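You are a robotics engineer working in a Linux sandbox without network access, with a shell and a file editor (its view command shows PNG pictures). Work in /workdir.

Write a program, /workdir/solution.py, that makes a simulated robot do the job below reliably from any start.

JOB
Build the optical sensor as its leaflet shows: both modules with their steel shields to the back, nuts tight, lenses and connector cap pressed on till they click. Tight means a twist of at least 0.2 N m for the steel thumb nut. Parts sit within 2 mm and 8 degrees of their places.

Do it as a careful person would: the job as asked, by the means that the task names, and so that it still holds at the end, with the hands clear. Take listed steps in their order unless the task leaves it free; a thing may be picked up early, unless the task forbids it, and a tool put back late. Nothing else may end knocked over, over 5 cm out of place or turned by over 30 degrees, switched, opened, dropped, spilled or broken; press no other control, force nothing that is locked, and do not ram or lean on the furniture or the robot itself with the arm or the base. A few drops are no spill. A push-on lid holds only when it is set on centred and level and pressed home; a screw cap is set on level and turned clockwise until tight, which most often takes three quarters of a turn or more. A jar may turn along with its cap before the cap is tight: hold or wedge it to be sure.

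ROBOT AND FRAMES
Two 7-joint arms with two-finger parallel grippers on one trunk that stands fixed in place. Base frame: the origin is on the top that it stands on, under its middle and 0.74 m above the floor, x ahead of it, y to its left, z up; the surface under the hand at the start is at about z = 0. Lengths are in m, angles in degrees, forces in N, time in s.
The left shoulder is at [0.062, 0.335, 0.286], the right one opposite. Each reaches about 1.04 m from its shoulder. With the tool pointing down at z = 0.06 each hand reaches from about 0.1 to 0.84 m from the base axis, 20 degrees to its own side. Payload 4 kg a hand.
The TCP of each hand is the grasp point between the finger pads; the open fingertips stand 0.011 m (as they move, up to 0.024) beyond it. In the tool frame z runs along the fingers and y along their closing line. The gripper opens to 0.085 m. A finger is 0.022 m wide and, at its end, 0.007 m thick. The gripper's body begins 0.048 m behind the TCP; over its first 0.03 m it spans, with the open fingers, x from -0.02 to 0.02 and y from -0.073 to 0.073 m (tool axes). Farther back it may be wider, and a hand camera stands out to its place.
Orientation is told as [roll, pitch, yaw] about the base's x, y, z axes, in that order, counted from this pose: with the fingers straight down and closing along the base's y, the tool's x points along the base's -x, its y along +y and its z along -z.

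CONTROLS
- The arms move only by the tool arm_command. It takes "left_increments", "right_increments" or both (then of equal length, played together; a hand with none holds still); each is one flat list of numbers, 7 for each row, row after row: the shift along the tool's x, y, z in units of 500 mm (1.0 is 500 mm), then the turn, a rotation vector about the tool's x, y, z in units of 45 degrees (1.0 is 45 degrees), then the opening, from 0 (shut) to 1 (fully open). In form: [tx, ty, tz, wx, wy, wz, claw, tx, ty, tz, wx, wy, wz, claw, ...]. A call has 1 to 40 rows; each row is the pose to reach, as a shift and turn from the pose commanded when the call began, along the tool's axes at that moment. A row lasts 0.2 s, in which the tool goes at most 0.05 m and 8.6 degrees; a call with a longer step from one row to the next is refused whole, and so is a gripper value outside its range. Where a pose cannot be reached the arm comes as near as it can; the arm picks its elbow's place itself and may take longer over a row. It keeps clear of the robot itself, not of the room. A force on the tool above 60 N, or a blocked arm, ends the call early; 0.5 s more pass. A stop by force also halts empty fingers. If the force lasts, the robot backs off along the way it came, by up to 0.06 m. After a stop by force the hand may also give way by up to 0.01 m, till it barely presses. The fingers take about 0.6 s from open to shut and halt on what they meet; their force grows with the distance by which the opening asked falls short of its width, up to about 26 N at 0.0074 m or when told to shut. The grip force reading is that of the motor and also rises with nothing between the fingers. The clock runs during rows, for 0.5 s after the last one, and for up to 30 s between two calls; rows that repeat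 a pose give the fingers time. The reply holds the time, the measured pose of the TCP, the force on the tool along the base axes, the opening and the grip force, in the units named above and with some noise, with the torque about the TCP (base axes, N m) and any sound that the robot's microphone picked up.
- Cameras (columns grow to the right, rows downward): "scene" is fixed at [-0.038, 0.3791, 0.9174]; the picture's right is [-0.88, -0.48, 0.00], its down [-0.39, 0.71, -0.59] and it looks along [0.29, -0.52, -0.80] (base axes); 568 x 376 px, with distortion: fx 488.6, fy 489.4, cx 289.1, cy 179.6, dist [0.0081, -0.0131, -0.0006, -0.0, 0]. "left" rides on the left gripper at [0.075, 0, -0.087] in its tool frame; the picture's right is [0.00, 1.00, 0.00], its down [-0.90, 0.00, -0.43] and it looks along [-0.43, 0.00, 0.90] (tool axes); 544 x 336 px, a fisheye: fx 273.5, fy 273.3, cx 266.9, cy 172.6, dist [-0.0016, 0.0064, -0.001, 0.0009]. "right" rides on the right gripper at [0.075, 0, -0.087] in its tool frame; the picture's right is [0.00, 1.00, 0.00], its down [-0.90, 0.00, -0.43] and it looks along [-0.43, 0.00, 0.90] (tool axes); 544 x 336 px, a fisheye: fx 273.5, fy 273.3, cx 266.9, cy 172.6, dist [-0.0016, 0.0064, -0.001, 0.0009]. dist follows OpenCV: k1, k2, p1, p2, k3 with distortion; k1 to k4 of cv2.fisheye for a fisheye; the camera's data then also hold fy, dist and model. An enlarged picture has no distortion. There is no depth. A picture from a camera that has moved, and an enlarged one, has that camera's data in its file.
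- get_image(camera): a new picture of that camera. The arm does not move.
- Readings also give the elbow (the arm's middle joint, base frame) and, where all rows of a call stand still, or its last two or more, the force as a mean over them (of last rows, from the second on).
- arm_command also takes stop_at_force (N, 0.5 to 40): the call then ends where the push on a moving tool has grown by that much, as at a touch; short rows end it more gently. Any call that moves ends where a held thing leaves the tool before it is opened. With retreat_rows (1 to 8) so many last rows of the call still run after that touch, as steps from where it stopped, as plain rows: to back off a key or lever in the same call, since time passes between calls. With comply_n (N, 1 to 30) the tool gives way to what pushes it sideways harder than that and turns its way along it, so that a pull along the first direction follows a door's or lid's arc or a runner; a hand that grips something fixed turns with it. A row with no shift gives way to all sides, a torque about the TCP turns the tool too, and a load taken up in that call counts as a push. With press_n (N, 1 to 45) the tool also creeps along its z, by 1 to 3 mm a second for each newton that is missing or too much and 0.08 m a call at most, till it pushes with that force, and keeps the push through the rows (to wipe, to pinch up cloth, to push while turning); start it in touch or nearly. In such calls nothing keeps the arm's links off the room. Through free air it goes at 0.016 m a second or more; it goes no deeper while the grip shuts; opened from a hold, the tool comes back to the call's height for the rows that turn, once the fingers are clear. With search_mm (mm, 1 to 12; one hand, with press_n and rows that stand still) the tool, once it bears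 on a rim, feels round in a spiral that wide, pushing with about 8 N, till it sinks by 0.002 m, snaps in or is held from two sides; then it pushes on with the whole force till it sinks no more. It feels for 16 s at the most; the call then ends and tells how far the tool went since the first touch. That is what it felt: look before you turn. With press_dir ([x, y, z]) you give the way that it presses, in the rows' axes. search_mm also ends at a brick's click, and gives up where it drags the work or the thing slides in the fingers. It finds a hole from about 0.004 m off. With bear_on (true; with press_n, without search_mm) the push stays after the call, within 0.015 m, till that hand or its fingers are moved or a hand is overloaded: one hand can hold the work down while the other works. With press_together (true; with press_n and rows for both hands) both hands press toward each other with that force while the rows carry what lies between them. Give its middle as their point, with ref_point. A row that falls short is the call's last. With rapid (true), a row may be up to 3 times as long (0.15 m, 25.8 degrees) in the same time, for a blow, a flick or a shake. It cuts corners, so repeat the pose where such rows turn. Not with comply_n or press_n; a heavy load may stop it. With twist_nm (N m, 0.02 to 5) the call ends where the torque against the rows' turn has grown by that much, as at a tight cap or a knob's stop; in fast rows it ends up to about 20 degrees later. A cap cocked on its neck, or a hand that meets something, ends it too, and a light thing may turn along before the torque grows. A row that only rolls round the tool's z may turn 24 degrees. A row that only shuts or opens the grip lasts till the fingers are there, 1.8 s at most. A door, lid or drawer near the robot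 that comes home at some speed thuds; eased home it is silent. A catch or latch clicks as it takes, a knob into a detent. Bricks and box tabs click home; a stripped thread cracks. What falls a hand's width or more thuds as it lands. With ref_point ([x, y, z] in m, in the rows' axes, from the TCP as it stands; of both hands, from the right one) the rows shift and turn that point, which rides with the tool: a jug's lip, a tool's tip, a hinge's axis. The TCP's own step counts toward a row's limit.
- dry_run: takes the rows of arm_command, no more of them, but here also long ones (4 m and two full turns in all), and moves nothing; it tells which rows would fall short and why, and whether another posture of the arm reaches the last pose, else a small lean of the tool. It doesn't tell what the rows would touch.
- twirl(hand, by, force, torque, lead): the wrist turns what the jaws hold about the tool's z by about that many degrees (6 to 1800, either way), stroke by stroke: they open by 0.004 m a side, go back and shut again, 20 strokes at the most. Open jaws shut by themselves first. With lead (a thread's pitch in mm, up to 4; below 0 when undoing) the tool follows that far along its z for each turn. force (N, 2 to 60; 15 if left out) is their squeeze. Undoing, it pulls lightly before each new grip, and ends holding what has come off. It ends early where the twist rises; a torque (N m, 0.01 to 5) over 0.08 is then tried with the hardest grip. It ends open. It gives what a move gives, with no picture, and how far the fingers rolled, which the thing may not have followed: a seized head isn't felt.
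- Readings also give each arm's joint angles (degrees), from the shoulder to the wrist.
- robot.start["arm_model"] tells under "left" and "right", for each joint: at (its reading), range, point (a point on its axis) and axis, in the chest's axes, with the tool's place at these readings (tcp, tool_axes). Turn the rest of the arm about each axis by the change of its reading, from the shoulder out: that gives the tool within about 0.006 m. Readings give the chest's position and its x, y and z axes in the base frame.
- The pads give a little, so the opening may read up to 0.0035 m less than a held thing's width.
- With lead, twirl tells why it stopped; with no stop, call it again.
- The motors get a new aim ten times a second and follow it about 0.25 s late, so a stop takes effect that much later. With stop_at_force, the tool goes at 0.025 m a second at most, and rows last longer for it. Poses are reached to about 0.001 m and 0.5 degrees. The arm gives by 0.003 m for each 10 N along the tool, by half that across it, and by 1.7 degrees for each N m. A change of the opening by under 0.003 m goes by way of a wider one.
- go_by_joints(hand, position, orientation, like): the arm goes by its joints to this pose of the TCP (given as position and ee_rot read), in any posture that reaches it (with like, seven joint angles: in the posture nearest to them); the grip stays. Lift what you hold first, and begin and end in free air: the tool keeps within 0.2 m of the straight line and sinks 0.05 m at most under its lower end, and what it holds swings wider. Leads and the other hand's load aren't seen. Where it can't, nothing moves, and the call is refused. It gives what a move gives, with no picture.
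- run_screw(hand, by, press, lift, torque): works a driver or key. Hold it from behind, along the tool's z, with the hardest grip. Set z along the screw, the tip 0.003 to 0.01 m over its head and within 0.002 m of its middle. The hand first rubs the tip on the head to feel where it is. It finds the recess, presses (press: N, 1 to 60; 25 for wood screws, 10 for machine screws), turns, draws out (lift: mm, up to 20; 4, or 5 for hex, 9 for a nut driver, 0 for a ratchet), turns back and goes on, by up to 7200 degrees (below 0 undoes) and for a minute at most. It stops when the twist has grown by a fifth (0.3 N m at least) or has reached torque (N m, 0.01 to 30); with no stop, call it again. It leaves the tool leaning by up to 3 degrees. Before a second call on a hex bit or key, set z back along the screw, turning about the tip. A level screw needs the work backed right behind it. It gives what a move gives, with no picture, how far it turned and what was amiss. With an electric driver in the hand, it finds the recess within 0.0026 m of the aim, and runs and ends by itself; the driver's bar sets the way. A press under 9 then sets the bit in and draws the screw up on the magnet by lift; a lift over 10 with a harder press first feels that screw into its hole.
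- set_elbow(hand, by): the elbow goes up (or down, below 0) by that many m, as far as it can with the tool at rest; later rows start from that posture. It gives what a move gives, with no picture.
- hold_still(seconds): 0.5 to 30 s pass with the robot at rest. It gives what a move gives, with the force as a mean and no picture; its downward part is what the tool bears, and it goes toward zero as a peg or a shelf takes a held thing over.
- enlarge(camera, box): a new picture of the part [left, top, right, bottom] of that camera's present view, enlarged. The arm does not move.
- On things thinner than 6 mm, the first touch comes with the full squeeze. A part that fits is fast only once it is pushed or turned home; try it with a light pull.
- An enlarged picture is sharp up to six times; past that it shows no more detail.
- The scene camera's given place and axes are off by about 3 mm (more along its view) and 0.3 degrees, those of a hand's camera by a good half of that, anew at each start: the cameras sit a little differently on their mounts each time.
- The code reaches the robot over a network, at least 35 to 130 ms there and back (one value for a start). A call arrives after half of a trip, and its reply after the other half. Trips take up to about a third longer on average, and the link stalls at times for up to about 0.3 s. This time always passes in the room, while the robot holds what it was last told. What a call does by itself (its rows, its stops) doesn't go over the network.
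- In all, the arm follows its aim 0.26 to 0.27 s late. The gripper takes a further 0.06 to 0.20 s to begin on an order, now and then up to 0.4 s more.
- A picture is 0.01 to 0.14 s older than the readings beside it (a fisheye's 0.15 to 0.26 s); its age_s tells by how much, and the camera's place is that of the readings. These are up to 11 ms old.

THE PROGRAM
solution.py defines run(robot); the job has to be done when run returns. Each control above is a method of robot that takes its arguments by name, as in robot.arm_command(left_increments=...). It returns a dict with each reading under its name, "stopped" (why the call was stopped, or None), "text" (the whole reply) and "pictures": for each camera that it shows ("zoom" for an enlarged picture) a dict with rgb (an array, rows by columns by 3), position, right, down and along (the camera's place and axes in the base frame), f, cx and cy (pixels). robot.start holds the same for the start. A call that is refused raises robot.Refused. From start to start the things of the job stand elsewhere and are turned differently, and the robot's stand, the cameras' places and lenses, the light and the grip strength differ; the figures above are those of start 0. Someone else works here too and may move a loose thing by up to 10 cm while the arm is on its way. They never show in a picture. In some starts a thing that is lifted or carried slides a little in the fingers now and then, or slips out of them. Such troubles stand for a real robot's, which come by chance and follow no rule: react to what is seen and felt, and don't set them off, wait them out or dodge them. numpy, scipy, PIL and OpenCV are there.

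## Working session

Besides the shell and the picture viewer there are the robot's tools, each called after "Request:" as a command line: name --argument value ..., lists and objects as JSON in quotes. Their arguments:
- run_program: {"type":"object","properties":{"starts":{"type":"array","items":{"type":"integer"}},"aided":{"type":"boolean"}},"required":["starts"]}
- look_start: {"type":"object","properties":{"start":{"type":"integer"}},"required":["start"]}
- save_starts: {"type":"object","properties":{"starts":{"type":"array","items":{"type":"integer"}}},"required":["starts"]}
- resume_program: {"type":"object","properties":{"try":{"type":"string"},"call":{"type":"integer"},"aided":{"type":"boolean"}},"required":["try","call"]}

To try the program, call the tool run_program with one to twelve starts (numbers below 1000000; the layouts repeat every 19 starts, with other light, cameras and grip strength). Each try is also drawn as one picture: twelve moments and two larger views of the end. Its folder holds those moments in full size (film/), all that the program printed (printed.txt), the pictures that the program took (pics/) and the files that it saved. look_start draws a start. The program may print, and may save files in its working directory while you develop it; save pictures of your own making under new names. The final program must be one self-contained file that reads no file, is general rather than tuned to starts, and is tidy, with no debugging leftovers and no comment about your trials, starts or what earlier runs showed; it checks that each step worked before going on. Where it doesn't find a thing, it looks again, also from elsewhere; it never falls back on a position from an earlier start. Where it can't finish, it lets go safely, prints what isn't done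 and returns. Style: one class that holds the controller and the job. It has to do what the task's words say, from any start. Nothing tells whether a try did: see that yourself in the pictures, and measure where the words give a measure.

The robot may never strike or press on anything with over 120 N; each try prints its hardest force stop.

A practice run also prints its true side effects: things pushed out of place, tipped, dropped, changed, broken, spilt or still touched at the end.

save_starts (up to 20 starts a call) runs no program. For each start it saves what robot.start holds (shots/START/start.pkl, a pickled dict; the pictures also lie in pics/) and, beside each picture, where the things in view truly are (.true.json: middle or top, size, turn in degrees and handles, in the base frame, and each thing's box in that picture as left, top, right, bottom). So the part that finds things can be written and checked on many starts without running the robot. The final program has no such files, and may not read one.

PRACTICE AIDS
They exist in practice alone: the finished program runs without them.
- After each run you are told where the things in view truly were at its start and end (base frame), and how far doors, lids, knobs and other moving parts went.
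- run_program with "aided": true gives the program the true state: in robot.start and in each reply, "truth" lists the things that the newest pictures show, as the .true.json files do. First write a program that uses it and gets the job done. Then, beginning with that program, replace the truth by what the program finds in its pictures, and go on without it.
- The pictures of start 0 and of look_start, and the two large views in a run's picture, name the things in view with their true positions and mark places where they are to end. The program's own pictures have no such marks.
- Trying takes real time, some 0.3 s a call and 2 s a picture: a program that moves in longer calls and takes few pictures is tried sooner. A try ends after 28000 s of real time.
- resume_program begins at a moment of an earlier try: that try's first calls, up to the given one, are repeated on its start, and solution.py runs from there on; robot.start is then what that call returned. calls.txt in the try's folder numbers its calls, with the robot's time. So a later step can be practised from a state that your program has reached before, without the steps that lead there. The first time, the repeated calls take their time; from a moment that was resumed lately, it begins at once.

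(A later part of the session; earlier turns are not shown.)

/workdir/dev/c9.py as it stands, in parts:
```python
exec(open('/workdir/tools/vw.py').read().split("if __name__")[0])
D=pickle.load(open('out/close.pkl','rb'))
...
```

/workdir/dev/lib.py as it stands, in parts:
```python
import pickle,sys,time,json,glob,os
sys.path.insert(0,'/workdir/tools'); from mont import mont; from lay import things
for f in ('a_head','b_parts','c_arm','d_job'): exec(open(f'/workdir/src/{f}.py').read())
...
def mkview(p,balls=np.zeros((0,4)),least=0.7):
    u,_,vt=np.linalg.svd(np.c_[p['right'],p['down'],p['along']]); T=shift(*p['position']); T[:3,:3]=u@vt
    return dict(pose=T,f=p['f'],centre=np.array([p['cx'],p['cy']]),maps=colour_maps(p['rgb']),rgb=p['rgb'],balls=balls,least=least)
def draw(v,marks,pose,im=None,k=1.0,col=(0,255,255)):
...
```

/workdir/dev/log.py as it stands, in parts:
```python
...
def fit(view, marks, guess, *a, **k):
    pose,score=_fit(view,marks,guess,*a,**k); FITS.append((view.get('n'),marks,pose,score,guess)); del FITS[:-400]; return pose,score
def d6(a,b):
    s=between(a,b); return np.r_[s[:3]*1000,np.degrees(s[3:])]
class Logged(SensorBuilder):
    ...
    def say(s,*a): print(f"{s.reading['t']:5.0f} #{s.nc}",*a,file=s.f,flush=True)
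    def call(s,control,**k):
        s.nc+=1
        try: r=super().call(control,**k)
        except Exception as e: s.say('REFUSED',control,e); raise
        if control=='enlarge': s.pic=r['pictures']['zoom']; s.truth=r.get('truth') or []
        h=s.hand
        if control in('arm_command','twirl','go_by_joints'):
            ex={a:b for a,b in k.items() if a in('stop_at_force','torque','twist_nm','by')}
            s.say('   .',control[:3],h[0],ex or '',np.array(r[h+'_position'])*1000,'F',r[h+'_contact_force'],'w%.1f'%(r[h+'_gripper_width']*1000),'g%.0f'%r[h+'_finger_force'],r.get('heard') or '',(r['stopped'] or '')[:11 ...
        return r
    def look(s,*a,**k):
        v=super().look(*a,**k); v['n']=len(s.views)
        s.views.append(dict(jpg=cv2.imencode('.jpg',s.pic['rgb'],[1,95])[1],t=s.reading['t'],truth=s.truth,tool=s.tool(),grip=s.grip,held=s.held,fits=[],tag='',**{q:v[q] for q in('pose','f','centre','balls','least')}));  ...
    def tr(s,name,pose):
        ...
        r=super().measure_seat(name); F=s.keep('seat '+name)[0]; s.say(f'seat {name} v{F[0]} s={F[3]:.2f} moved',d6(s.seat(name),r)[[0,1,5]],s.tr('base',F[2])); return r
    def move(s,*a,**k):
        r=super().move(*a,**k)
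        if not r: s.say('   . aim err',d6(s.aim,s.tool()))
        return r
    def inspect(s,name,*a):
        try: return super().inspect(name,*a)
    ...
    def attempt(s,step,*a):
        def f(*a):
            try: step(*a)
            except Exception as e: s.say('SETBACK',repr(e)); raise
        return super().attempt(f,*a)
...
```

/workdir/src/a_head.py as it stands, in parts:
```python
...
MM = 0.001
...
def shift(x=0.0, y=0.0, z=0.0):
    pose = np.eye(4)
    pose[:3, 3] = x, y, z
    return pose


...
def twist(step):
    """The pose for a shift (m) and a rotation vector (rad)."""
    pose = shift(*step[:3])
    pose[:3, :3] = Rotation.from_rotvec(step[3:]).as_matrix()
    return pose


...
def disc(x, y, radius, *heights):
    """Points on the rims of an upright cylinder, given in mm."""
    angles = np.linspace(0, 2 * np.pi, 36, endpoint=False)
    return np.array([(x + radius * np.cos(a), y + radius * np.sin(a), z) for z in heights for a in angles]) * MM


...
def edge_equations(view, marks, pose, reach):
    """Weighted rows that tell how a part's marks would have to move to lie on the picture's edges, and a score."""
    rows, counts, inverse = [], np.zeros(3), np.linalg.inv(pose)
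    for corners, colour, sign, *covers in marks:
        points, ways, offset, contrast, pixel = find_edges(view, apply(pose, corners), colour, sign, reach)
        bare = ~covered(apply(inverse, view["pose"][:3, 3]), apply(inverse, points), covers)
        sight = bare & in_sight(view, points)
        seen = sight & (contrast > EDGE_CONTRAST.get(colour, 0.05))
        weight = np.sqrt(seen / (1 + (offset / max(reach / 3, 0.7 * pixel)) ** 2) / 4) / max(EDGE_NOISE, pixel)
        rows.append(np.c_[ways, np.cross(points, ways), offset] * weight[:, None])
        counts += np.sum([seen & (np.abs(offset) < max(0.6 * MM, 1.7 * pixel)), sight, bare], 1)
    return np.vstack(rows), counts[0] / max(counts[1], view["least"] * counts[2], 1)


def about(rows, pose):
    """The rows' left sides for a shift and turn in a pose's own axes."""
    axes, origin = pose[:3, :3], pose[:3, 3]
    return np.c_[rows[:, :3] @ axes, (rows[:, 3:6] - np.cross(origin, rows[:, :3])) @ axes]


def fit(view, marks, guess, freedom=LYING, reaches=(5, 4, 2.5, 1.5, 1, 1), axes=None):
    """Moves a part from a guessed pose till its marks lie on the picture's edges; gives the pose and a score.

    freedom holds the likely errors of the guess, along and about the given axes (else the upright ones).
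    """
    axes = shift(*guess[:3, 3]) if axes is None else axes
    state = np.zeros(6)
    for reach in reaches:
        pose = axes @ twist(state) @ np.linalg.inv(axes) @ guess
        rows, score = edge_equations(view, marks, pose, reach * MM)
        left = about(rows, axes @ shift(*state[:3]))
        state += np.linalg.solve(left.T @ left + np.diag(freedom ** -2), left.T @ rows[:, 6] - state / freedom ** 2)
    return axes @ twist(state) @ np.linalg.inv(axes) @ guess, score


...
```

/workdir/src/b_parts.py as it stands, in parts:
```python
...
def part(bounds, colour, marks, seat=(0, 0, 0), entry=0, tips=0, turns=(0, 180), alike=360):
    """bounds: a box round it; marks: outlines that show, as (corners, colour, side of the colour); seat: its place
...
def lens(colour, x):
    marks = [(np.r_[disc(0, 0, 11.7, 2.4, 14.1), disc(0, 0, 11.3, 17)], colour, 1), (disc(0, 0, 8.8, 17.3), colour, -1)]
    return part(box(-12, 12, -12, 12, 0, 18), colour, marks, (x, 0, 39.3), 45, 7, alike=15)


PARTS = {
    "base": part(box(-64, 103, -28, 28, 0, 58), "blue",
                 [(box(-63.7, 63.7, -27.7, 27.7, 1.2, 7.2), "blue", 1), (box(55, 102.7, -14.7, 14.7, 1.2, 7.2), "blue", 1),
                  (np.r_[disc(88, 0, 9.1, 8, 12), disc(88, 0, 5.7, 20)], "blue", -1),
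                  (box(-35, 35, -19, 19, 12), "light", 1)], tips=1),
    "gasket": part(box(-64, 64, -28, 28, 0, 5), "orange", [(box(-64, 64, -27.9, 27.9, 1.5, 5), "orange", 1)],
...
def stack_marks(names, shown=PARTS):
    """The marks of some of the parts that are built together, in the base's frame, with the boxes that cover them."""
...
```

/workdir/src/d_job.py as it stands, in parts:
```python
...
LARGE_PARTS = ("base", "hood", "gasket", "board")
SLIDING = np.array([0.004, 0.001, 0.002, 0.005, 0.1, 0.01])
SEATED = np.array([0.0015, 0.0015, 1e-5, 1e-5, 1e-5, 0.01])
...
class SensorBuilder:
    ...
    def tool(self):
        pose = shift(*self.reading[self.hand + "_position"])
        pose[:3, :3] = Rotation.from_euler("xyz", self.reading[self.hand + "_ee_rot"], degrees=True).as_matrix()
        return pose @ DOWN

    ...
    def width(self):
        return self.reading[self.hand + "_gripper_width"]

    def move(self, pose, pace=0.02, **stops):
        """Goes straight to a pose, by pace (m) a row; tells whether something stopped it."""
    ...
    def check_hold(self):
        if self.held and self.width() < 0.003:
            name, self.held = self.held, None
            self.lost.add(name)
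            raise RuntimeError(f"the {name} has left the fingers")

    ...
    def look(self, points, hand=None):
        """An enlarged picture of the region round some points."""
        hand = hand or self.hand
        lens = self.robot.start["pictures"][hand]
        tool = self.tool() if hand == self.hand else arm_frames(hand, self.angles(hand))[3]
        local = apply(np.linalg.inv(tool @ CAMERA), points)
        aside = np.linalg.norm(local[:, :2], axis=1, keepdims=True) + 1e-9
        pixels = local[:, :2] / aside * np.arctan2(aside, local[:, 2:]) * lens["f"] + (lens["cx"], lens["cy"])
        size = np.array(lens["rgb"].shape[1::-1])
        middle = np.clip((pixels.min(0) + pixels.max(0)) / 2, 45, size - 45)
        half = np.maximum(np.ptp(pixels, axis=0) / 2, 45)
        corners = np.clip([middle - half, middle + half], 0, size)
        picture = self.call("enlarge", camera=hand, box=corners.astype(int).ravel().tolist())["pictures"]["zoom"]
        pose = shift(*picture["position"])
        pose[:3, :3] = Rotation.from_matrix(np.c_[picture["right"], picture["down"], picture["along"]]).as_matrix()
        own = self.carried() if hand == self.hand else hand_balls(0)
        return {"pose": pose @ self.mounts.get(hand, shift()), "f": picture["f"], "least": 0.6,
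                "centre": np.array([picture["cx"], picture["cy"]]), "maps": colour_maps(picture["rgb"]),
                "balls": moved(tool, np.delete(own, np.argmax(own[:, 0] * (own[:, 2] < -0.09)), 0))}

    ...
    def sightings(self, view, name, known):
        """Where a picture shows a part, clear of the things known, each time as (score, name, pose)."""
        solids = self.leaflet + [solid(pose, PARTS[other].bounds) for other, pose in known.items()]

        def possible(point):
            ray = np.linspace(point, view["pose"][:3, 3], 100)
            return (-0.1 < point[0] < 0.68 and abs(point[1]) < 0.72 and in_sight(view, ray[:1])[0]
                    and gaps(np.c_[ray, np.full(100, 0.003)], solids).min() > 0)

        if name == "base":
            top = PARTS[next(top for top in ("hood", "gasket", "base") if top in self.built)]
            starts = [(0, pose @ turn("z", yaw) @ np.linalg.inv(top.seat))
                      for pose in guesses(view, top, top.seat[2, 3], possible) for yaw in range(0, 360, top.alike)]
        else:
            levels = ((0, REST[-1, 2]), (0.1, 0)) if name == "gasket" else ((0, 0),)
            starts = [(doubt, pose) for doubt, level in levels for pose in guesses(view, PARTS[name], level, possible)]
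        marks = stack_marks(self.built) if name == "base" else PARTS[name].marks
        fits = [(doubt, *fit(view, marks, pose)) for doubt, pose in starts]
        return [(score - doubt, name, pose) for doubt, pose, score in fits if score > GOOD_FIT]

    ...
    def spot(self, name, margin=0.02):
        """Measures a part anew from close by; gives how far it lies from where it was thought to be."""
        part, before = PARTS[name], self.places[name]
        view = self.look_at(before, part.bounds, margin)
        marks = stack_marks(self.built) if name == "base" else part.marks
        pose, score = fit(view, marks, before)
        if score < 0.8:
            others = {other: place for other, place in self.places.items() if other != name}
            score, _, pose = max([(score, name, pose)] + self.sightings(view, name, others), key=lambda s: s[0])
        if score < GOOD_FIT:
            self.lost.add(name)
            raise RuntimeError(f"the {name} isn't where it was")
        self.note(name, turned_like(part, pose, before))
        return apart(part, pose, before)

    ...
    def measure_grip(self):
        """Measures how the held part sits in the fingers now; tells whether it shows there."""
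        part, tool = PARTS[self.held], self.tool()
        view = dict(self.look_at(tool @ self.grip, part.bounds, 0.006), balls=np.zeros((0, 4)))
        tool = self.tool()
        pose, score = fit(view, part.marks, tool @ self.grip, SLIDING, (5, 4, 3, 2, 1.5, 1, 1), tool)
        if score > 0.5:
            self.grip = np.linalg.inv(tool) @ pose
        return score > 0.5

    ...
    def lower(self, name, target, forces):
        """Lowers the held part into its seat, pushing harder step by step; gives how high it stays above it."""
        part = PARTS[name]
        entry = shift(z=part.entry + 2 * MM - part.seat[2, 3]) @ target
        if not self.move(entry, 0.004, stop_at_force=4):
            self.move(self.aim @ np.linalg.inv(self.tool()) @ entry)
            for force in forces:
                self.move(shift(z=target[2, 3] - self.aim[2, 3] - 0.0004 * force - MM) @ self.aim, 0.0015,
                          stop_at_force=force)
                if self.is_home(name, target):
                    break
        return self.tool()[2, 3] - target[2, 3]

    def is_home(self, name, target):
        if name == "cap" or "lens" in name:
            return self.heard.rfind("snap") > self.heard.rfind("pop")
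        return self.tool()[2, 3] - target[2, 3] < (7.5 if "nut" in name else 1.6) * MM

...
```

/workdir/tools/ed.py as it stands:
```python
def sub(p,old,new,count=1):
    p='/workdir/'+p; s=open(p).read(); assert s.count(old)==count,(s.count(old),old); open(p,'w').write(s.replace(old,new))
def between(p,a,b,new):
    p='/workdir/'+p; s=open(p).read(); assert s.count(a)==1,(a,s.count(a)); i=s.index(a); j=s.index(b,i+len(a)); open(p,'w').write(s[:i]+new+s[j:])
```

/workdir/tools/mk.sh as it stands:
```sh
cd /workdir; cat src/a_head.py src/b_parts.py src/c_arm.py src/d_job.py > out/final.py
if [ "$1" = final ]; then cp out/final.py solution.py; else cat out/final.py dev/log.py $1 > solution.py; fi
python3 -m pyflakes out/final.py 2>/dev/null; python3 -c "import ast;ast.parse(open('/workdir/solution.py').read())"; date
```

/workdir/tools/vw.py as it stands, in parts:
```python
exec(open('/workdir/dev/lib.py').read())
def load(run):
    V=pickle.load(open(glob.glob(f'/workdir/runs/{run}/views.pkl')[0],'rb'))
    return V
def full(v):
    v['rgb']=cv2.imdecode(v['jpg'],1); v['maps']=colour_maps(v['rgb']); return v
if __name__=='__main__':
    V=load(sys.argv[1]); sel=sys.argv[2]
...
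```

```bash
cd /workdir; grep -v "aim err" runs/020_start3/log.txt | tail -32 | cut -c1-170; grep -v "aim err" runs/020_start9/log.txt | tail -22 | cut -c1-170;  grep -v "aim err" runs/020_start0/log.txt | grep -A14 "PICK yellow module" | head -18| cut -c1-170
```

```text
  914 #451    . arm r  [396.7 -10.8 124.5] F [-0.9, 0.4, 0.4] w40.6 g0  
  921 #452    . go_ r  [ 255.7 -376.    96.7] F [0.1, -0.6, -1.4] w40.6 g0  
  922 #454 spot second nut v138 s=1.00 moved [1.8 0.7 3.7] T[-0.9 -1.4  0.  -0. ] tilt 0
  923 #455    . arm r  [ 257.6 -374.5   96.8] F [0.2, 0.3, -0.7] w40.6 g0  
  926 #456    . arm r {'stop_at_force': 5} [ 257.4 -374.6   48.2] F [-0.5, 0.6, 0.0] w40.6 g0  
  929 #457    . arm r {'stop_at_force': 4} [ 257.7 -374.8   27. ] F [0.5, 0.3, -0.6] w40.6 g0  
  930 #459 spot second nut v139 s=0.93 moved [ 0.2  0.1 -1.3] T[-0.6 -1.4  0.   0. ] tilt 0
  931 #460    . arm r  [ 257.9 -374.8   27.3] F [0.7, 0.0, 0.4] w24.9 g24  
  932 #461    . arm r  [ 257.8 -374.5   36.7] F [0.1, 0.2, -0.4] w24.9 g25  
  934 #462    . arm r  [ 258.6 -374.6   96.4] F [0.3, 0.1, -0.4] w24.9 g25  
  934 #462 PUT second nut [ 260. -300.    0.]
  936 #463    . go_ r  [ 266.2 -300.    97.1] F [-0.3, -0.9, 1.0] w25.5 g0  
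  937 #465 grip second nut v140 s=0.32 [ 0.7 -1.5 -0.2] [0.  0.5 0. ] T[ 0.5 -3.6 69.8 -0. ] tilt 0
  938 #466    . arm r {'stop_at_force': 5} [ 266.3 -300.    97.2] F [0.8, -0.3, 0.2] w0.0 g18  stopped in row 1 (right hand): the held thing left the tool; the commanded 
  938 #466 SETBACK RuntimeError('the second nut has left the fingers')
  938 #466 survey ['second nut', 'base']
  943 #467    . go_ r  [ 429.8 -265.4  579.2] F [0.6, -0.5, -0.2] w0.0 g18  
  944 #468    . arm r  [ 429.4 -265.2  579.5] F [0.7, -0.3, -0.5] w0.0 g18  
  954 #488    . go_ l  [287.2 208.9 579.2] F [0.5, 0.2, -0.7] w0.0 g14  
  955 #489    . arm l  [287.6 208.9 579.1] F [-0.5, 0.3, -0.8] w0.0 g14  
  957 #490    . go_ r  [ 287.3 -208.8  579.8] F [0.4, 1.0, 0.6] w0.0 g18  
  958 #491    . arm r  [ 288.  -209.1  579. ] F [0.0, 0.2, 1.3] w0.0 g18  
  969 #511    . go_ l  [429.2 265.4 579.2] F [0.0, -0.1, 0.1] w0.0 g14  
  970 #512    . arm l  [429.2 264.9 579.4] F [0.2, 0.9, -0.6] w0.0 g14  
  972 #513    . go_ r  [ 429.6 -264.5  579.2] F [0.3, 0.4, -0.6] w0.0 g18  
  972 #514    . arm r  [ 429.3 -264.2  579.3] F [-0.5, -0.2, -0.2] w0.0 g18  
  972 #514 surveyed v141..176 lost set() []
  972 #514 SETBACK RuntimeError('no hand can get at the second nut')
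  972 #514 SETBACK RuntimeError('no hand can get at the second nut')
  975 #515    . go_ r  [ 429.3 -264.2  579.3] F [-0.1, 0.9, 0.3] w0.0 g19  
  976 #516    . arm r  [ 429.3 -264.2  579.3] F [0.5, 0.3, -0.1] w0.0 g18  
  976 #516 cpu 111.680116821
  103 #78    . go_ l  [298.3 203.6  90.1] F [0.3, 0.3, 0.7] w72.4 g0  
  104 #80 spot gasket v44 s=1.00 moved [ 2.1  0.4 -0. ] T[ 0.3  0.   0.  -0.5] tilt 0
  105 #81    . arm l  [298.9 201.5  91.1] F [-0.4, 1.4, -0.4] w72.4 g0  
  108 #82    . arm l {'stop_at_force': 5} [299.1 201.7  41.7] F [-0.5, -0.4, -0.9] w72.4 g0  
  109 #83    . arm l {'stop_at_force': 4} [298.8 201.6  30.8] F [1.1, -0.7, -0.6] w72.4 g0  
  110 #85 spot gasket v45 s=1.00 moved [-0.3 -0.1  0.1] T[-0.  -0.1  0.  -0.4] tilt 0
  112 #86    . arm l  [298.6 201.9  31.3] F [0.9, 0.8, 0.6] w55.9 g33  
  114 #87    . arm l  [299.1 201.6  40.5] F [0.3, 0.1, -0.5] w55.9 g33  
  115 #88    . arm l  [299.  203.5  91.4] F [0.6, 0.3, 0.7] w55.9 g33  
  118 #89    . go_ l  [ 176.  -153.8   91.4] F [-1.0, 0.0, 1.0] w0.4 g25  stopped (left hand): the held thing left the tool; the commanded pose is now the measured one
  118 #89 SETBACK RuntimeError('the gasket has left the fingers')
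  119 #90    . arm l  [ 177.6 -153.7   94.9] F [-0.3, 0.3, -0.2] w0.4 g24  
  120 #91    . arm l  [ 177.6 -153.8   95.1] F [0.0, 0.0, -0.7] w0.4 g24  
  120 #91 survey ['gasket', 'base']
  124 #92    . go_ l  [429.3 265.6 579.5] F [0.5, -0.9, 0.0] w0.4 g24  
  125 #93    . arm l  [429.7 265.2 579.1] F [-0.4, 0.6, 0.0] w0.4 g24  
  126 #112 surveyed v46..63 lost set() []
  126 #112 SETBACK RuntimeError('no hand can get at the gasket')
  126 #112 SETBACK RuntimeError('no hand can get at the gasket')
  160 #113    . go_ l  [429.6 265.2 579.2] F [0.8, -0.2, -0.5] w0.4 g24  
  161 #114    . arm l  [429.6 265.2 579.2] F [-0.1, 0.1, 0.0] w0.4 g24  
  161 #114 cpu 63.903344703
  288 #193 PICK yellow module right tilt 15 w 0.015 from [103.8  56.3   0. ]
  290 #194    . arm r  [ 401.1 -147.    94.9] F [0.2, 0.0, -0.8] w30.9 g0  
  294 #195    . go_ r  [110.   58.   96.9] F [0.3, 1.3, 0.0] w31.0 g0  
  295 #197 spot yellow module v57 s=0.80 moved [0.  1.5 0.6] T[ 0.7  1.1 -0.   0.1] tilt 0
  296 #198    . arm r  [108.3  61.3  97.2] F [1.0, -0.3, -1.2] w30.9 g0  
  300 #199    . arm r {'stop_at_force': 5} [107.7  60.8  42.6] F [0.3, 0.2, 0.4] w30.9 g0  
  302 #200    . arm r {'stop_at_force': 4} [107.4  61.4  27.5] F [-0.3, -0.5, -0.5] w30.9 g0  
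  303 #202 spot yellow module v58 s=0.62 moved [-0.1  3.6  0.3] T[ 0.6  2.2  0.  -0.3] tilt 0
  304 #203    . arm r  [107.5  61.4  27.6] F [-0.6, -0.9, -0.1] w15.1 g26  
  305 #204    . arm r  [107.9  61.   37.4] F [-0.1, 0.4, -0.1] w15.1 g25  
  306 #205    . arm r  [108.3  60.8  98. ] F [-0.2, 0.5, 0.0] w15.1 g26  
  306 #205 PUT yellow module [140.  60.   0.]
  308 #206    . go_ r  [146.2  63.2  97. ] F [-0.4, 0.5, 1.3] w0.0 g20  
  308 #206 SETBACK RuntimeError('the yellow module has left the fingers')
  308 #206 survey ['yellow module', 'base']
--
  314 #228 PICK yellow module right tilt 15 w 0.015 from [125.   62.3   0. ]
  328 #229    . arm r  [ 429.3 -264.7  579.3] F [0.4, -0.3, 0.3] w30.8 g0  
```

```bash
cd /workdir; python3 - <<'EOF'
import sys; sys.path.insert(0,'/workdir/tools')
from ed import *
J='src/d_job.py'; B='src/b_parts.py'; A='src/a_head.py'
sub(B,'''    marks = [(np.r_[disc(0, 0, 11.7, 2.4, 14.1), disc(0, 0, 11.3, 17)], colour, 1), (disc(0, 0, 8.8, 17.3), colour, -1)]
''','''    glass = disc(0, 0, 8.8, 17.3)
    marks = [(np.r_[disc(0, 0, 11.7, 2.4, 14.1), disc(0, 0, 11.3, 17)], colour, 1), (glass, colour, -1), (glass, "black", 1)]
''')
sub(A,'max(0.6 * MM, 1.7 * pixel)','max(view["slack"], 1.7 * pixel)')
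sub(A,'''        pose = axes @ twist(state) @ np.linalg.inv(axes) @ guess
        rows, score = edge_equations(view, marks, pose, reach * MM)
        left = about(rows, axes @ shift(*state[:3]))
        state += np.linalg.solve(left.T @ left + np.diag(freedom ** -2), left.T @ rows[:, 6] - state / freedom ** 2)
    return axes @ twist(state) @ np.linalg.inv(axes) @ guess, score
''','''        rows = edge_equations(view, marks, pose, reach * MM)[0]
        left = about(rows, axes @ shift(*state[:3]))
        state += np.linalg.solve(left.T @ left + np.diag(freedom ** -2), left.T @ rows[:, 6] - state / freedom ** 2)
        pose = axes @ twist(state) @ np.linalg.inv(axes) @ guess
    return pose, edge_equations(view, marks, pose, 1.3 * view["slack"])[1]
''')
sub(A,'''    state = np.zeros(6)
    for reach in reaches:''','''    pose, state = guess, np.zeros(6)
    for reach in reaches:''')
sub(A,'reaches=(5, 4, 2.5, 1.5, 1, 1)','reaches=(5, 4, 2.5, 1.5, 1)')
sub(J,'''"f": picture["f"], "least": 0.6,
''','''"f": picture["f"],
                "least": 0.6, "slack": (0.8 if hand in self.mounts else 1.5) * MM,
''')
sub(J,'''        marks = stack_marks(self.built) if name == "base" else part.marks
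        pose, score = fit(view, marks, before)
''','''        if name == "base":
            view.update(least=0.3, slack=1.5 * MM)
        pose, score = fit(view, stack_marks(self.built) if name == "base" else part.marks, before)
''')
sub(J,'SLIDING = np.array([0.004, 0.001, 0.002, 0.005, 0.1, 0.01])','SLIDING = np.array([0.004, 0.001, 0.002, 0.01, 0.1, 0.01])')
sub(J,'(5, 4, 3, 2, 1.5, 1, 1), tool)','(4, 3, 2, 1.5, 1, 1), tool)')
sub(J,'''            self.move(self.aim @ np.linalg.inv(self.tool()) @ entry)
''','')
sub(J,'''< (7.5 if "nut" in name else 1.6) * MM''','''< (8 if "nut" in name else 3 if "module" in name else 2) * MM''')
sub(J,'''        if self.held and self.width() < 0.003:''','''        if self.held and (self.width() < 0.003 or "left the tool" in (self.reading["stopped"] or "")):''')
sub('dev/lib.py','balls=balls,least=least)','balls=balls,least=least,slack=0.0015)')
sub('tools/vw.py',"def full(v):\n","def full(v):\n    v.setdefault('slack',0.0008)\n")
sub('dev/log.py',"'balls','least')","'balls','least','slack')")
sub('dev/log.py',"s.say('SETBACK',repr(e)); raise","s.say('SETBACK',repr(e)); pickle.dump({k:getattr(s,k) for k in ('hand','aim','opening','mounts','room','leaflet','rest','places','lost','built','held','grip')}|{'reading':{k:v for k,v in s.reading.items() if k!='pictures'}},open(f'state{s.nc}.pkl','wb')); raise")
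sub('dev/log.py',"r[h+'_joint angles']] if","r['text'][-260:] if r.get('fingers rolled',0)<800 else ''] if")
sub('dev/log.py',"""    def move(s,*a,**k):
        r=super().move(*a,**k)
        if not r: s.say('   . aim err',d6(s.aim,s.tool()))
        return r
""","")
EOF
cat > dev/c10.py <<'EOF'
exec(open('/workdir/tools/vw.py').read().split("if __name__")[0])
N=list(PARTS); S={}; W={}; O={}
rng=np.random.default_rng(0)
for s in range(12):
    V=load(f'020_start{s}'); built=['base']
    for i,v in enumerate(V):
        if v['tag']=='spot base':
            full(v); v.update(least=.3,slack=.0015); m=stack_marks(built); p,sc=fit(v,m,v['fits'][0][1]); S.setdefault(len(built),[]).append(round(sc,2))
            W.setdefault(len(built),[]).append(round(fit(v,m,p@shift(rng.choice([-1,1])*.025))[1],2))
        if v['tag'].startswith('inspect'):
            n=v['tag'][8:]; full(v); v.update(least=.3,slack=.0015); 
            if n not in built: built.append(n)
            p,sc=fit(v,stack_marks(built),v['fits'][0][1]); q,s2=fit(v,PARTS[n].marks,p@PARTS[n].seat,reaches=(2.5,1.5,1))
            O.setdefault(n,[]).append(f"{sc:.2f}/{s2:.2f}/{np.linalg.norm((q-p@PARTS[n].seat)[:2,3])*1000:.1f}")
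for k in sorted(S): print(k,N[k],np.sort(S[k])[:5],'wrong',np.sort(W[k])[::-1][:5])
for k in O: print(k,*O[k])
EOF
python3 dev/c10.py; cat dev/t5.py; time python3 dev/t5.py | cut -c1-250
```

```text
1 gasket [0.66 0.66 0.66 0.7  0.74] wrong [0.72 0.57 0.54 0.54 0.51]
2 board [0.99 0.99 0.99 0.99 0.99] wrong [0.82 0.79 0.77 0.76 0.76]
3 red module [0.87 0.87 0.88 0.88 0.91] wrong [0.37 0.37 0.35 0.34 0.33]
4 yellow module [0.93 0.93 0.93 0.93 0.94] wrong [0.34 0.31 0.31 0.24 0.23]
5 baffle [0.89 0.89 0.91 0.91 0.92] wrong [0.21 0.21 0.2  0.2  0.18]
6 hood [0.74 0.78 0.8  0.81 0.83] wrong [0.23 0.2  0.19 0.19 0.18]
7 first nut [0.7  0.77 0.79 0.8  0.83] wrong [0.31 0.3  0.26 0.26 0.26]
8 second nut [0.87 0.89 0.9  0.9  0.91] wrong [0.36 0.36 0.27 0.23 0.22]
9 red lens [0.86 0.96 0.98 0.98 0.99] wrong [0.39 0.35 0.35 0.33 0.31]
10 yellow lens [0.67 0.7  0.7  0.91 0.91] wrong [0.33 0.3  0.28 0.25 0.24]
11 cap [0.94 0.94 0.95 0.95 0.96] wrong [0.32 0.31 0.31 0.3  0.3 ]
gasket 0.87/1.00/0.8 0.82/1.00/0.2 0.94/1.00/1.0 0.92/0.98/0.8 0.95/1.00/0.4 0.94/1.00/0.0 0.82/1.00/0.3 0.86/1.00/0.8 0.86/1.00/0.6 0.96/1.00/0.6
board 0.91/0.96/0.2 0.87/0.96/0.2 0.93/0.96/0.1 0.91/0.96/0.0 0.91/0.96/0.1 0.94/0.96/0.2 0.91/0.95/0.3 0.91/0.95/0.0
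red module 0.90/0.95/0.2 0.94/0.97/0.3 0.92/0.94/0.1 0.92/0.96/0.2 0.95/0.98/0.2 0.94/0.98/0.2 0.93/0.95/0.3 0.90/0.95/0.2
yellow module 0.92/0.99/0.2 0.92/0.99/0.1 0.92/0.99/0.2 0.92/0.99/0.4 0.90/0.99/0.7 0.91/0.98/0.4 0.92/0.99/0.2 0.92/1.00/0.1
baffle 0.93/0.88/0.6 0.95/0.98/0.4 0.87/0.95/0.3 0.92/0.86/0.2 0.88/0.86/0.4 0.93/0.91/0.4 0.91/0.84/0.3 0.93/0.91/0.2
hood 0.89/0.99/0.1 0.92/0.98/0.2 0.94/0.97/0.3 0.76/0.93/0.0 0.83/0.95/0.0 0.81/0.98/0.1 0.84/0.95/0.0 0.93/0.97/0.2
first nut 0.87/1.00/0.3 0.87/1.00/0.3 1.00/1.00/0.6 0.80/0.99/0.5 0.89/1.00/0.2 0.82/0.98/0.1 0.88/1.00/0.3 0.98/1.00/0.8
second nut 0.87/1.00/0.3 0.91/0.97/0.0 0.94/1.00/0.3 0.81/0.97/0.2 0.86/1.00/0.2 0.88/1.00/0.4 0.86/1.00/0.0
red lens 0.95/1.00/0.7 0.98/0.97/0.7 0.94/0.98/0.1 0.95/0.98/0.2 0.99/0.96/0.2 0.97/0.98/0.7 0.99/0.99/0.2
yellow lens 0.98/0.96/0.2 0.93/0.94/0.2 0.94/0.88/0.2 0.97/0.92/0.4 0.95/0.90/0.3 0.97/0.92/0.2
cap 0.90/0.71/0.1
exec(open('/workdir/dev/lib.py').read())
class R: pass
for d in sorted(glob.glob('/workdir/runs/018_*')):
    k=int(d.split('start')[1]); T=things(k%19); L=pickle.load(open(d+'/s1.pkl','rb'))
    r=R(); r.start=pickle.load(open(f'/workdir/shots/{k}/start.pkl','rb')); b=SensorBuilder(r); t0=time.time()
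    V={t:[mkview(l['pic'],moved(arm_frames(l['hand'],parked(l['hand']))[3],hand_balls(0)[:-1]),0.6) for l in L if l['tag']==t] for t in ('wide','tile','wall')}
    b.look=lambda *a:V['wall'][0]; b.find_room(V['wide']+V['tile']); known={}
    b.recognise(V['wide']+V['tile'],LARGE_PARTS,known); b.recognise(V['tile'],[n for n in PARTS if n not in LARGE_PARTS],known)
    Lf=np.linalg.inv(b.leaflet[0][0])@np.linalg.inv(FACE); e=np.linalg.inv(tposes(T,'leaflet')[0])@Lf
    print(k,'%.0fs'%(time.time()-t0),'wall %.2f'%wall_foot(V['wall'][0]),'leaf',e[:2,3]*1000,round(yaw_of(e),1),[(int(min(apart(PARTS[n],known[n],q) for q in tposes(T,n))*1000) if n in known else n) for n in PARTS])
0 8s wall -0.75 leaf [4.36 0.11] 0.0 [3, 1, 5, 2, 2, 1, 4, 2, 3, 3, 3, 4]
1 10s wall -0.70 leaf [2.85 0.78] -0.5 [1, 0, 1, 1, 1, 0, 1, 2, 1, 2, 2, 4]
10 10s wall -0.60 leaf [3.39 3.  ] 0.2 [1, 1, 'board', 1, 1, 1, 2, 2, 1, 1, 3, 1]
14 9s wall -0.60 leaf [3.12 8.06] 0.2 [2, 3, 3, 1, 9, 2, 7, 1, 2, 6, 1, 1]
15 9s wall -0.45 leaf [1.23 2.75] 0.6 [1, 2, 1, 0, 3, 3, 4, 2, 2, 2, 2, 2]
17 10s wall -0.65 leaf [1.57 3.74] -0.3 [4, 4, 4, 4, 4, 4, 4, 1, 1, 4, 4, 5]
2 7s wall -0.74 leaf [-0.71  1.19] -0.7 [3, 5, 2, 1, 2, 5, 1, 2, 4, 5, 5, 4]
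5 6s wall -0.75 leaf [-0.81  3.4 ] -0.4 [1, 5, 5, 4, 4, 5, 'hood', 1, 2, 6, 6, 6]
6 8s wall -0.45 leaf [-3.54 -2.39] 0.3 [5, 4, 4, 4, 5, 3, 3, 2, 3, 1, 5, 4]
9 9s wall -0.55 leaf [ 1.43 -1.9 ] -0.1 [4, 2, 1, 4, 5, 1, 1, 1, 2, 2, 4, 1]
real	1m28.384s
user	1m26.592s
sys	0m1.639s
```

```bash
cd /workdir && ls && wc -l src/*.py && cat src/a_head.py
```

```text
dev
out
pics
runs
shots
solution.py
src
start0
tools
  215 src/a_head.py
  144 src/b_parts.py
  115 src/c_arm.py
  634 src/d_job.py
 1108 total
import itertools
from types import SimpleNamespace

import cv2
import numpy as np
from scipy.sparse.csgraph import dijkstra
from scipy.spatial.transform import Rotation

MM = 0.001


# ---------------------------------------------------------------- geometry

def shift(x=0.0, y=0.0, z=0.0):
    pose = np.eye(4)
    pose[:3, 3] = x, y, z
    return pose


def turn(axis, degrees):
    i, j = {"x": (1, 2), "y": (2, 0), "z": (0, 1)}[axis]
    cos, sin = np.cos(np.radians(degrees)), np.sin(np.radians(degrees))
    pose = np.eye(4)
    pose[i, i], pose[i, j], pose[j, i], pose[j, j] = cos, -sin, sin, cos
    return pose


def flat(x, y, z, yaw):
    return shift(x, y, z) @ turn("z", yaw)


def twist(step):
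    """The pose for a shift (m) and a rotation vector (rad)."""
    pose = shift(*step[:3])
    pose[:3, :3] = Rotation.from_rotvec(step[3:]).as_matrix()
    return pose


def between(a, b):
    """Shift and rotation vector that lead from pose a to pose b, in a's axes."""
    pose = np.linalg.inv(a) @ b
    return np.r_[pose[:3, 3], Rotation.from_matrix(pose[:3, :3]).as_rotvec()]


def apply(pose, points):
    return np.asarray(points) @ pose[:3, :3].T + pose[:3, 3]


def yaw_of(pose):
    return np.degrees(np.arctan2(pose[1, 0], pose[0, 0]))


def box(x0, x1, y0, y1, *heights):
    """Corners of an upright box, given in mm."""
    return np.array(list(itertools.product((x0, x1), (y0, y1), heights))) * MM


def disc(x, y, radius, *heights):
    """Points on the rims of an upright cylinder, given in mm."""
    angles = np.linspace(0, 2 * np.pi, 36, endpoint=False)
    return np.array([(x + radius * np.cos(a), y + radius * np.sin(a), z) for z in heights for a in angles]) * MM


# ---------------------------------------------------------------- pictures

HUES = {"red": (30, 0.5), "orange": (45, 0.5), "yellow": (76, 0.5), "green": (165, 1.2), "blue": (245, 0.5)}


def colour_maps(rgb):
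    """For each colour, how much of it each pixel shows, with the table taken as grey."""
    image = cv2.GaussianBlur(rgb.astype(np.float32), (0, 0), 0.8)
    sample = image[::4, ::4].reshape(-1, 3)
    grey = sample[(np.ptp(sample, axis=1) < 0.3 * sample.max(1)) & (sample.max(1) > 60)]
    table = np.median(grey, 0) if len(grey) > 50 else np.full(3, 140, np.float32)
    red, green, blue = (image / table).transpose(2, 0, 1)
    light = (red + green + blue) / 3 + 0.07
    a, b = (red - green) / light, (red + green - 2 * blue) / light / 3 ** 0.5
    maps = {"light": np.log(light), "black": np.clip(1.0 - light - 0.5 * light * np.hypot(a, b), 0, 1)}
    for name, (hue, gain) in HUES.items():
        cos, sin = np.float32([np.cos(np.radians(hue)), np.sin(np.radians(hue))])
        maps[name] = np.maximum(0, a * cos + b * sin - np.abs(b * cos - a * sin)) * gain
    return maps


def project(view, points):
    """Pixels and depths of points in a picture without distortion."""
    local = (points - view["pose"][:3, 3]) @ view["pose"][:3, :3]
    depth = np.maximum(local[..., 2], 1e-3)
    return local[..., :2] / depth[..., None] * view["f"] + view["centre"], depth


def on_plane(view, pixels, height):
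    """Where the rays through pixels meet a level plane."""
    rays = np.c_[(pixels - view["centre"]) / view["f"], np.ones(len(pixels))] @ view["pose"][:3, :3].T
    origin = view["pose"][:3, 3]
    return origin + rays * ((height - origin[2]) / np.minimum(rays[:, 2:], -1e-3))


def in_sight(view, points):
    """Which points lie in the picture and not behind the robot."""
    pixels = project(view, points)[0]
    inside = np.all((pixels > 4) & (pixels < np.array(view["maps"]["light"].shape[::-1]) - 5), 1)
    rays, balls = points - view["pose"][:3, 3], view["balls"][:, :3] - view["pose"][:3, 3]
    along = np.clip(rays @ balls.T / np.sum(rays ** 2, 1, keepdims=True), 0, 1)
    misses = np.linalg.norm(along[..., None] * rays[:, None] - balls, axis=2) > view["balls"][:, 3]
    return inside & misses.all(1)


def sample(image, pixels):
    """Values at pixels (rows by columns by 2); not a number outside the picture."""
    pixels = np.float32(pixels)
    return cv2.remap(image, pixels[..., 0], pixels[..., 1], cv2.INTER_LINEAR, borderValue=np.nan)


def outline(view, corners, count=56):
    """Points along the outline of a convex shape, and its outward normals in the picture."""
    pixels = project(view, corners)[0]
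    start = cv2.convexHull(np.float32(pixels), returnPoints=False)[:, 0]
    end = np.roll(start, -1)
    sides = pixels[end] - pixels[start]
    lengths = np.hypot(*sides.T) + 1e-9
    ends = np.cumsum(lengths)
    along = (np.arange(count) + 0.5) / count * ends[-1]
    side = np.searchsorted(ends, along)
    back = ((ends[side] - along) / lengths[side])[:, None]
    points = corners[start[side]] * back + corners[end[side]] * (1 - back)
    return points, sides[side, ::-1] * (1, -1) / lengths[side, None]


def find_edges(view, corners, colour, sign, reach):
    """Looks across a shape's outline for the edge of a colour that lies inside (1), outside (-1) or either (0).

    Gives the outline's points, the ways in which they would have to move, how far (m), and the edges' contrast.
    """
    points, normals = outline(view, corners)
    pixels, depth = project(view, points)
    scale = depth / view["f"]
    span = max(reach / scale.mean(), 2.0)
    pace = max(0.5, span / 16)
    steps = np.arange(-span - 2 * pace, span + 2.01 * pace, pace)
    profile = sample(view["maps"][colour], pixels[:, None] + normals[:, None] * steps[:, None])
    slope = np.nan_to_num(profile[:, :-4] - profile[:, 4:])
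    slope, steps = (slope * sign if sign else np.abs(slope)), steps[2:-2]
    peaks = (slope[:, 1:-1] >= slope[:, :-2]) & (slope[:, 1:-1] >= slope[:, 2:])
    best = np.argmax(slope[:, 1:-1] * peaks * np.exp(-0.5 * (steps[1:-1] / span) ** 2), 1) + 1
    rows = np.arange(len(best))
    before, top, after = (slope[rows, best + k] for k in (-1, 0, 1))
    offset = steps[best] + pace * np.clip((before - after) / np.minimum(2 * (before - 2 * top + after), -1e-6), -1, 1)
    lean = np.sum(normals * (pixels - view["centre"]), 1) / view["f"]
    ways = np.c_[normals, -lean] @ view["pose"][:3, :3].T
    return points, ways, offset * scale, top * peaks[rows, best - 1], scale.mean()


LYING = np.array([0.05, 0.05, 1e-5, 1e-5, 1e-5, 1.0])
EDGE_CONTRAST = {"light": 0.03, "black": 0.08}
EDGE_NOISE = 0.4 * MM


def covered(eye, points, boxes):
    """Which points lie behind one of some boxes (each a low and a high corner), as seen from an eye."""
    ends = (np.reshape(boxes, (-1, 2, 1, 3)) - eye) / (points - eye + 1e-12)
    near, far = ends.min(1).max(2), ends.max(1).min(2)
    return np.any((near < far) & (near < 1), 0)


def edge_equations(view, marks, pose, reach):
    """Weighted rows that tell how a part's marks would have to move to lie on the picture's edges, and a score."""
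    rows, counts, inverse = [], np.zeros(3), np.linalg.inv(pose)
    for corners, colour, sign, *covers in marks:
        points, ways, offset, contrast, pixel = find_edges(view, apply(pose, corners), colour, sign, reach)
        bare = ~covered(apply(inverse, view["pose"][:3, 3]), apply(inverse, points), covers)
        sight = bare & in_sight(view, points)
        seen = sight & (contrast > EDGE_CONTRAST.get(colour, 0.05))
        weight = np.sqrt(seen / (1 + (offset / max(reach / 3, 0.7 * pixel)) ** 2) / 4) / max(EDGE_NOISE, pixel)
        rows.append(np.c_[ways, np.cross(points, ways), offset] * weight[:, None])
        counts += np.sum([seen & (np.abs(offset) < max(view["slack"], 1.7 * pixel)), sight, bare], 1)
    return np.vstack(rows), counts[0] / max(counts[1], view["least"] * counts[2], 1)


def about(rows, pose):
    """The rows' left sides for a shift and turn in a pose's own axes."""
    axes, origin = pose[:3, :3], pose[:3, 3]
    return np.c_[rows[:, :3] @ axes, (rows[:, 3:6] - np.cross(origin, rows[:, :3])) @ axes]


def fit(view, marks, guess, freedom=LYING, reaches=(5, 4, 2.5, 1.5, 1), axes=None):
    """Moves a part from a guessed pose till its marks lie on the picture's edges; gives the pose and a score.

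    freedom holds the likely errors of the guess, along and about the given axes (else the upright ones).
    """
    axes = shift(*guess[:3, 3]) if axes is None else axes
    pose, state = guess, np.zeros(6)
    for reach in reaches:
        rows = edge_equations(view, marks, pose, reach * MM)[0]
        left = about(rows, axes @ shift(*state[:3]))
        state += np.linalg.solve(left.T @ left + np.diag(freedom ** -2), left.T @ rows[:, 6] - state / freedom ** 2)
        pose = axes @ twist(state) @ np.linalg.inv(axes) @ guess
    return pose, edge_equations(view, marks, pose, 1.3 * view["slack"])[1]


def fit_mount(views, marks, pose):
    """Fits a part's pose and the error of a camera's mount to that camera's views; gives both and the least score."""
    freedom = np.r_[LYING, [2 * MM] * 3, [0.005] * 3]
    state = np.zeros(12)
    for reach in (6, 5, 4, 3, 2, 1.5, 1, 1):
        left, right, scores = [], [], []
        for view in views:
            camera, part = view["pose"] @ twist(state[6:]), pose @ twist(state[:6])
            rows, score = edge_equations(dict(view, pose=camera), marks, part, reach * MM)
            left.append(np.c_[about(rows, part), -about(rows, camera)])
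            right.append(rows[:, 6])
            scores.append(score)
        left, right = np.vstack(left), np.concatenate(right)
        state += np.linalg.solve(left.T @ left + np.diag(freedom ** -2), left.T @ right - state / freedom ** 2)
    return twist(state[6:]), pose @ twist(state[:6]), min(scores)
```

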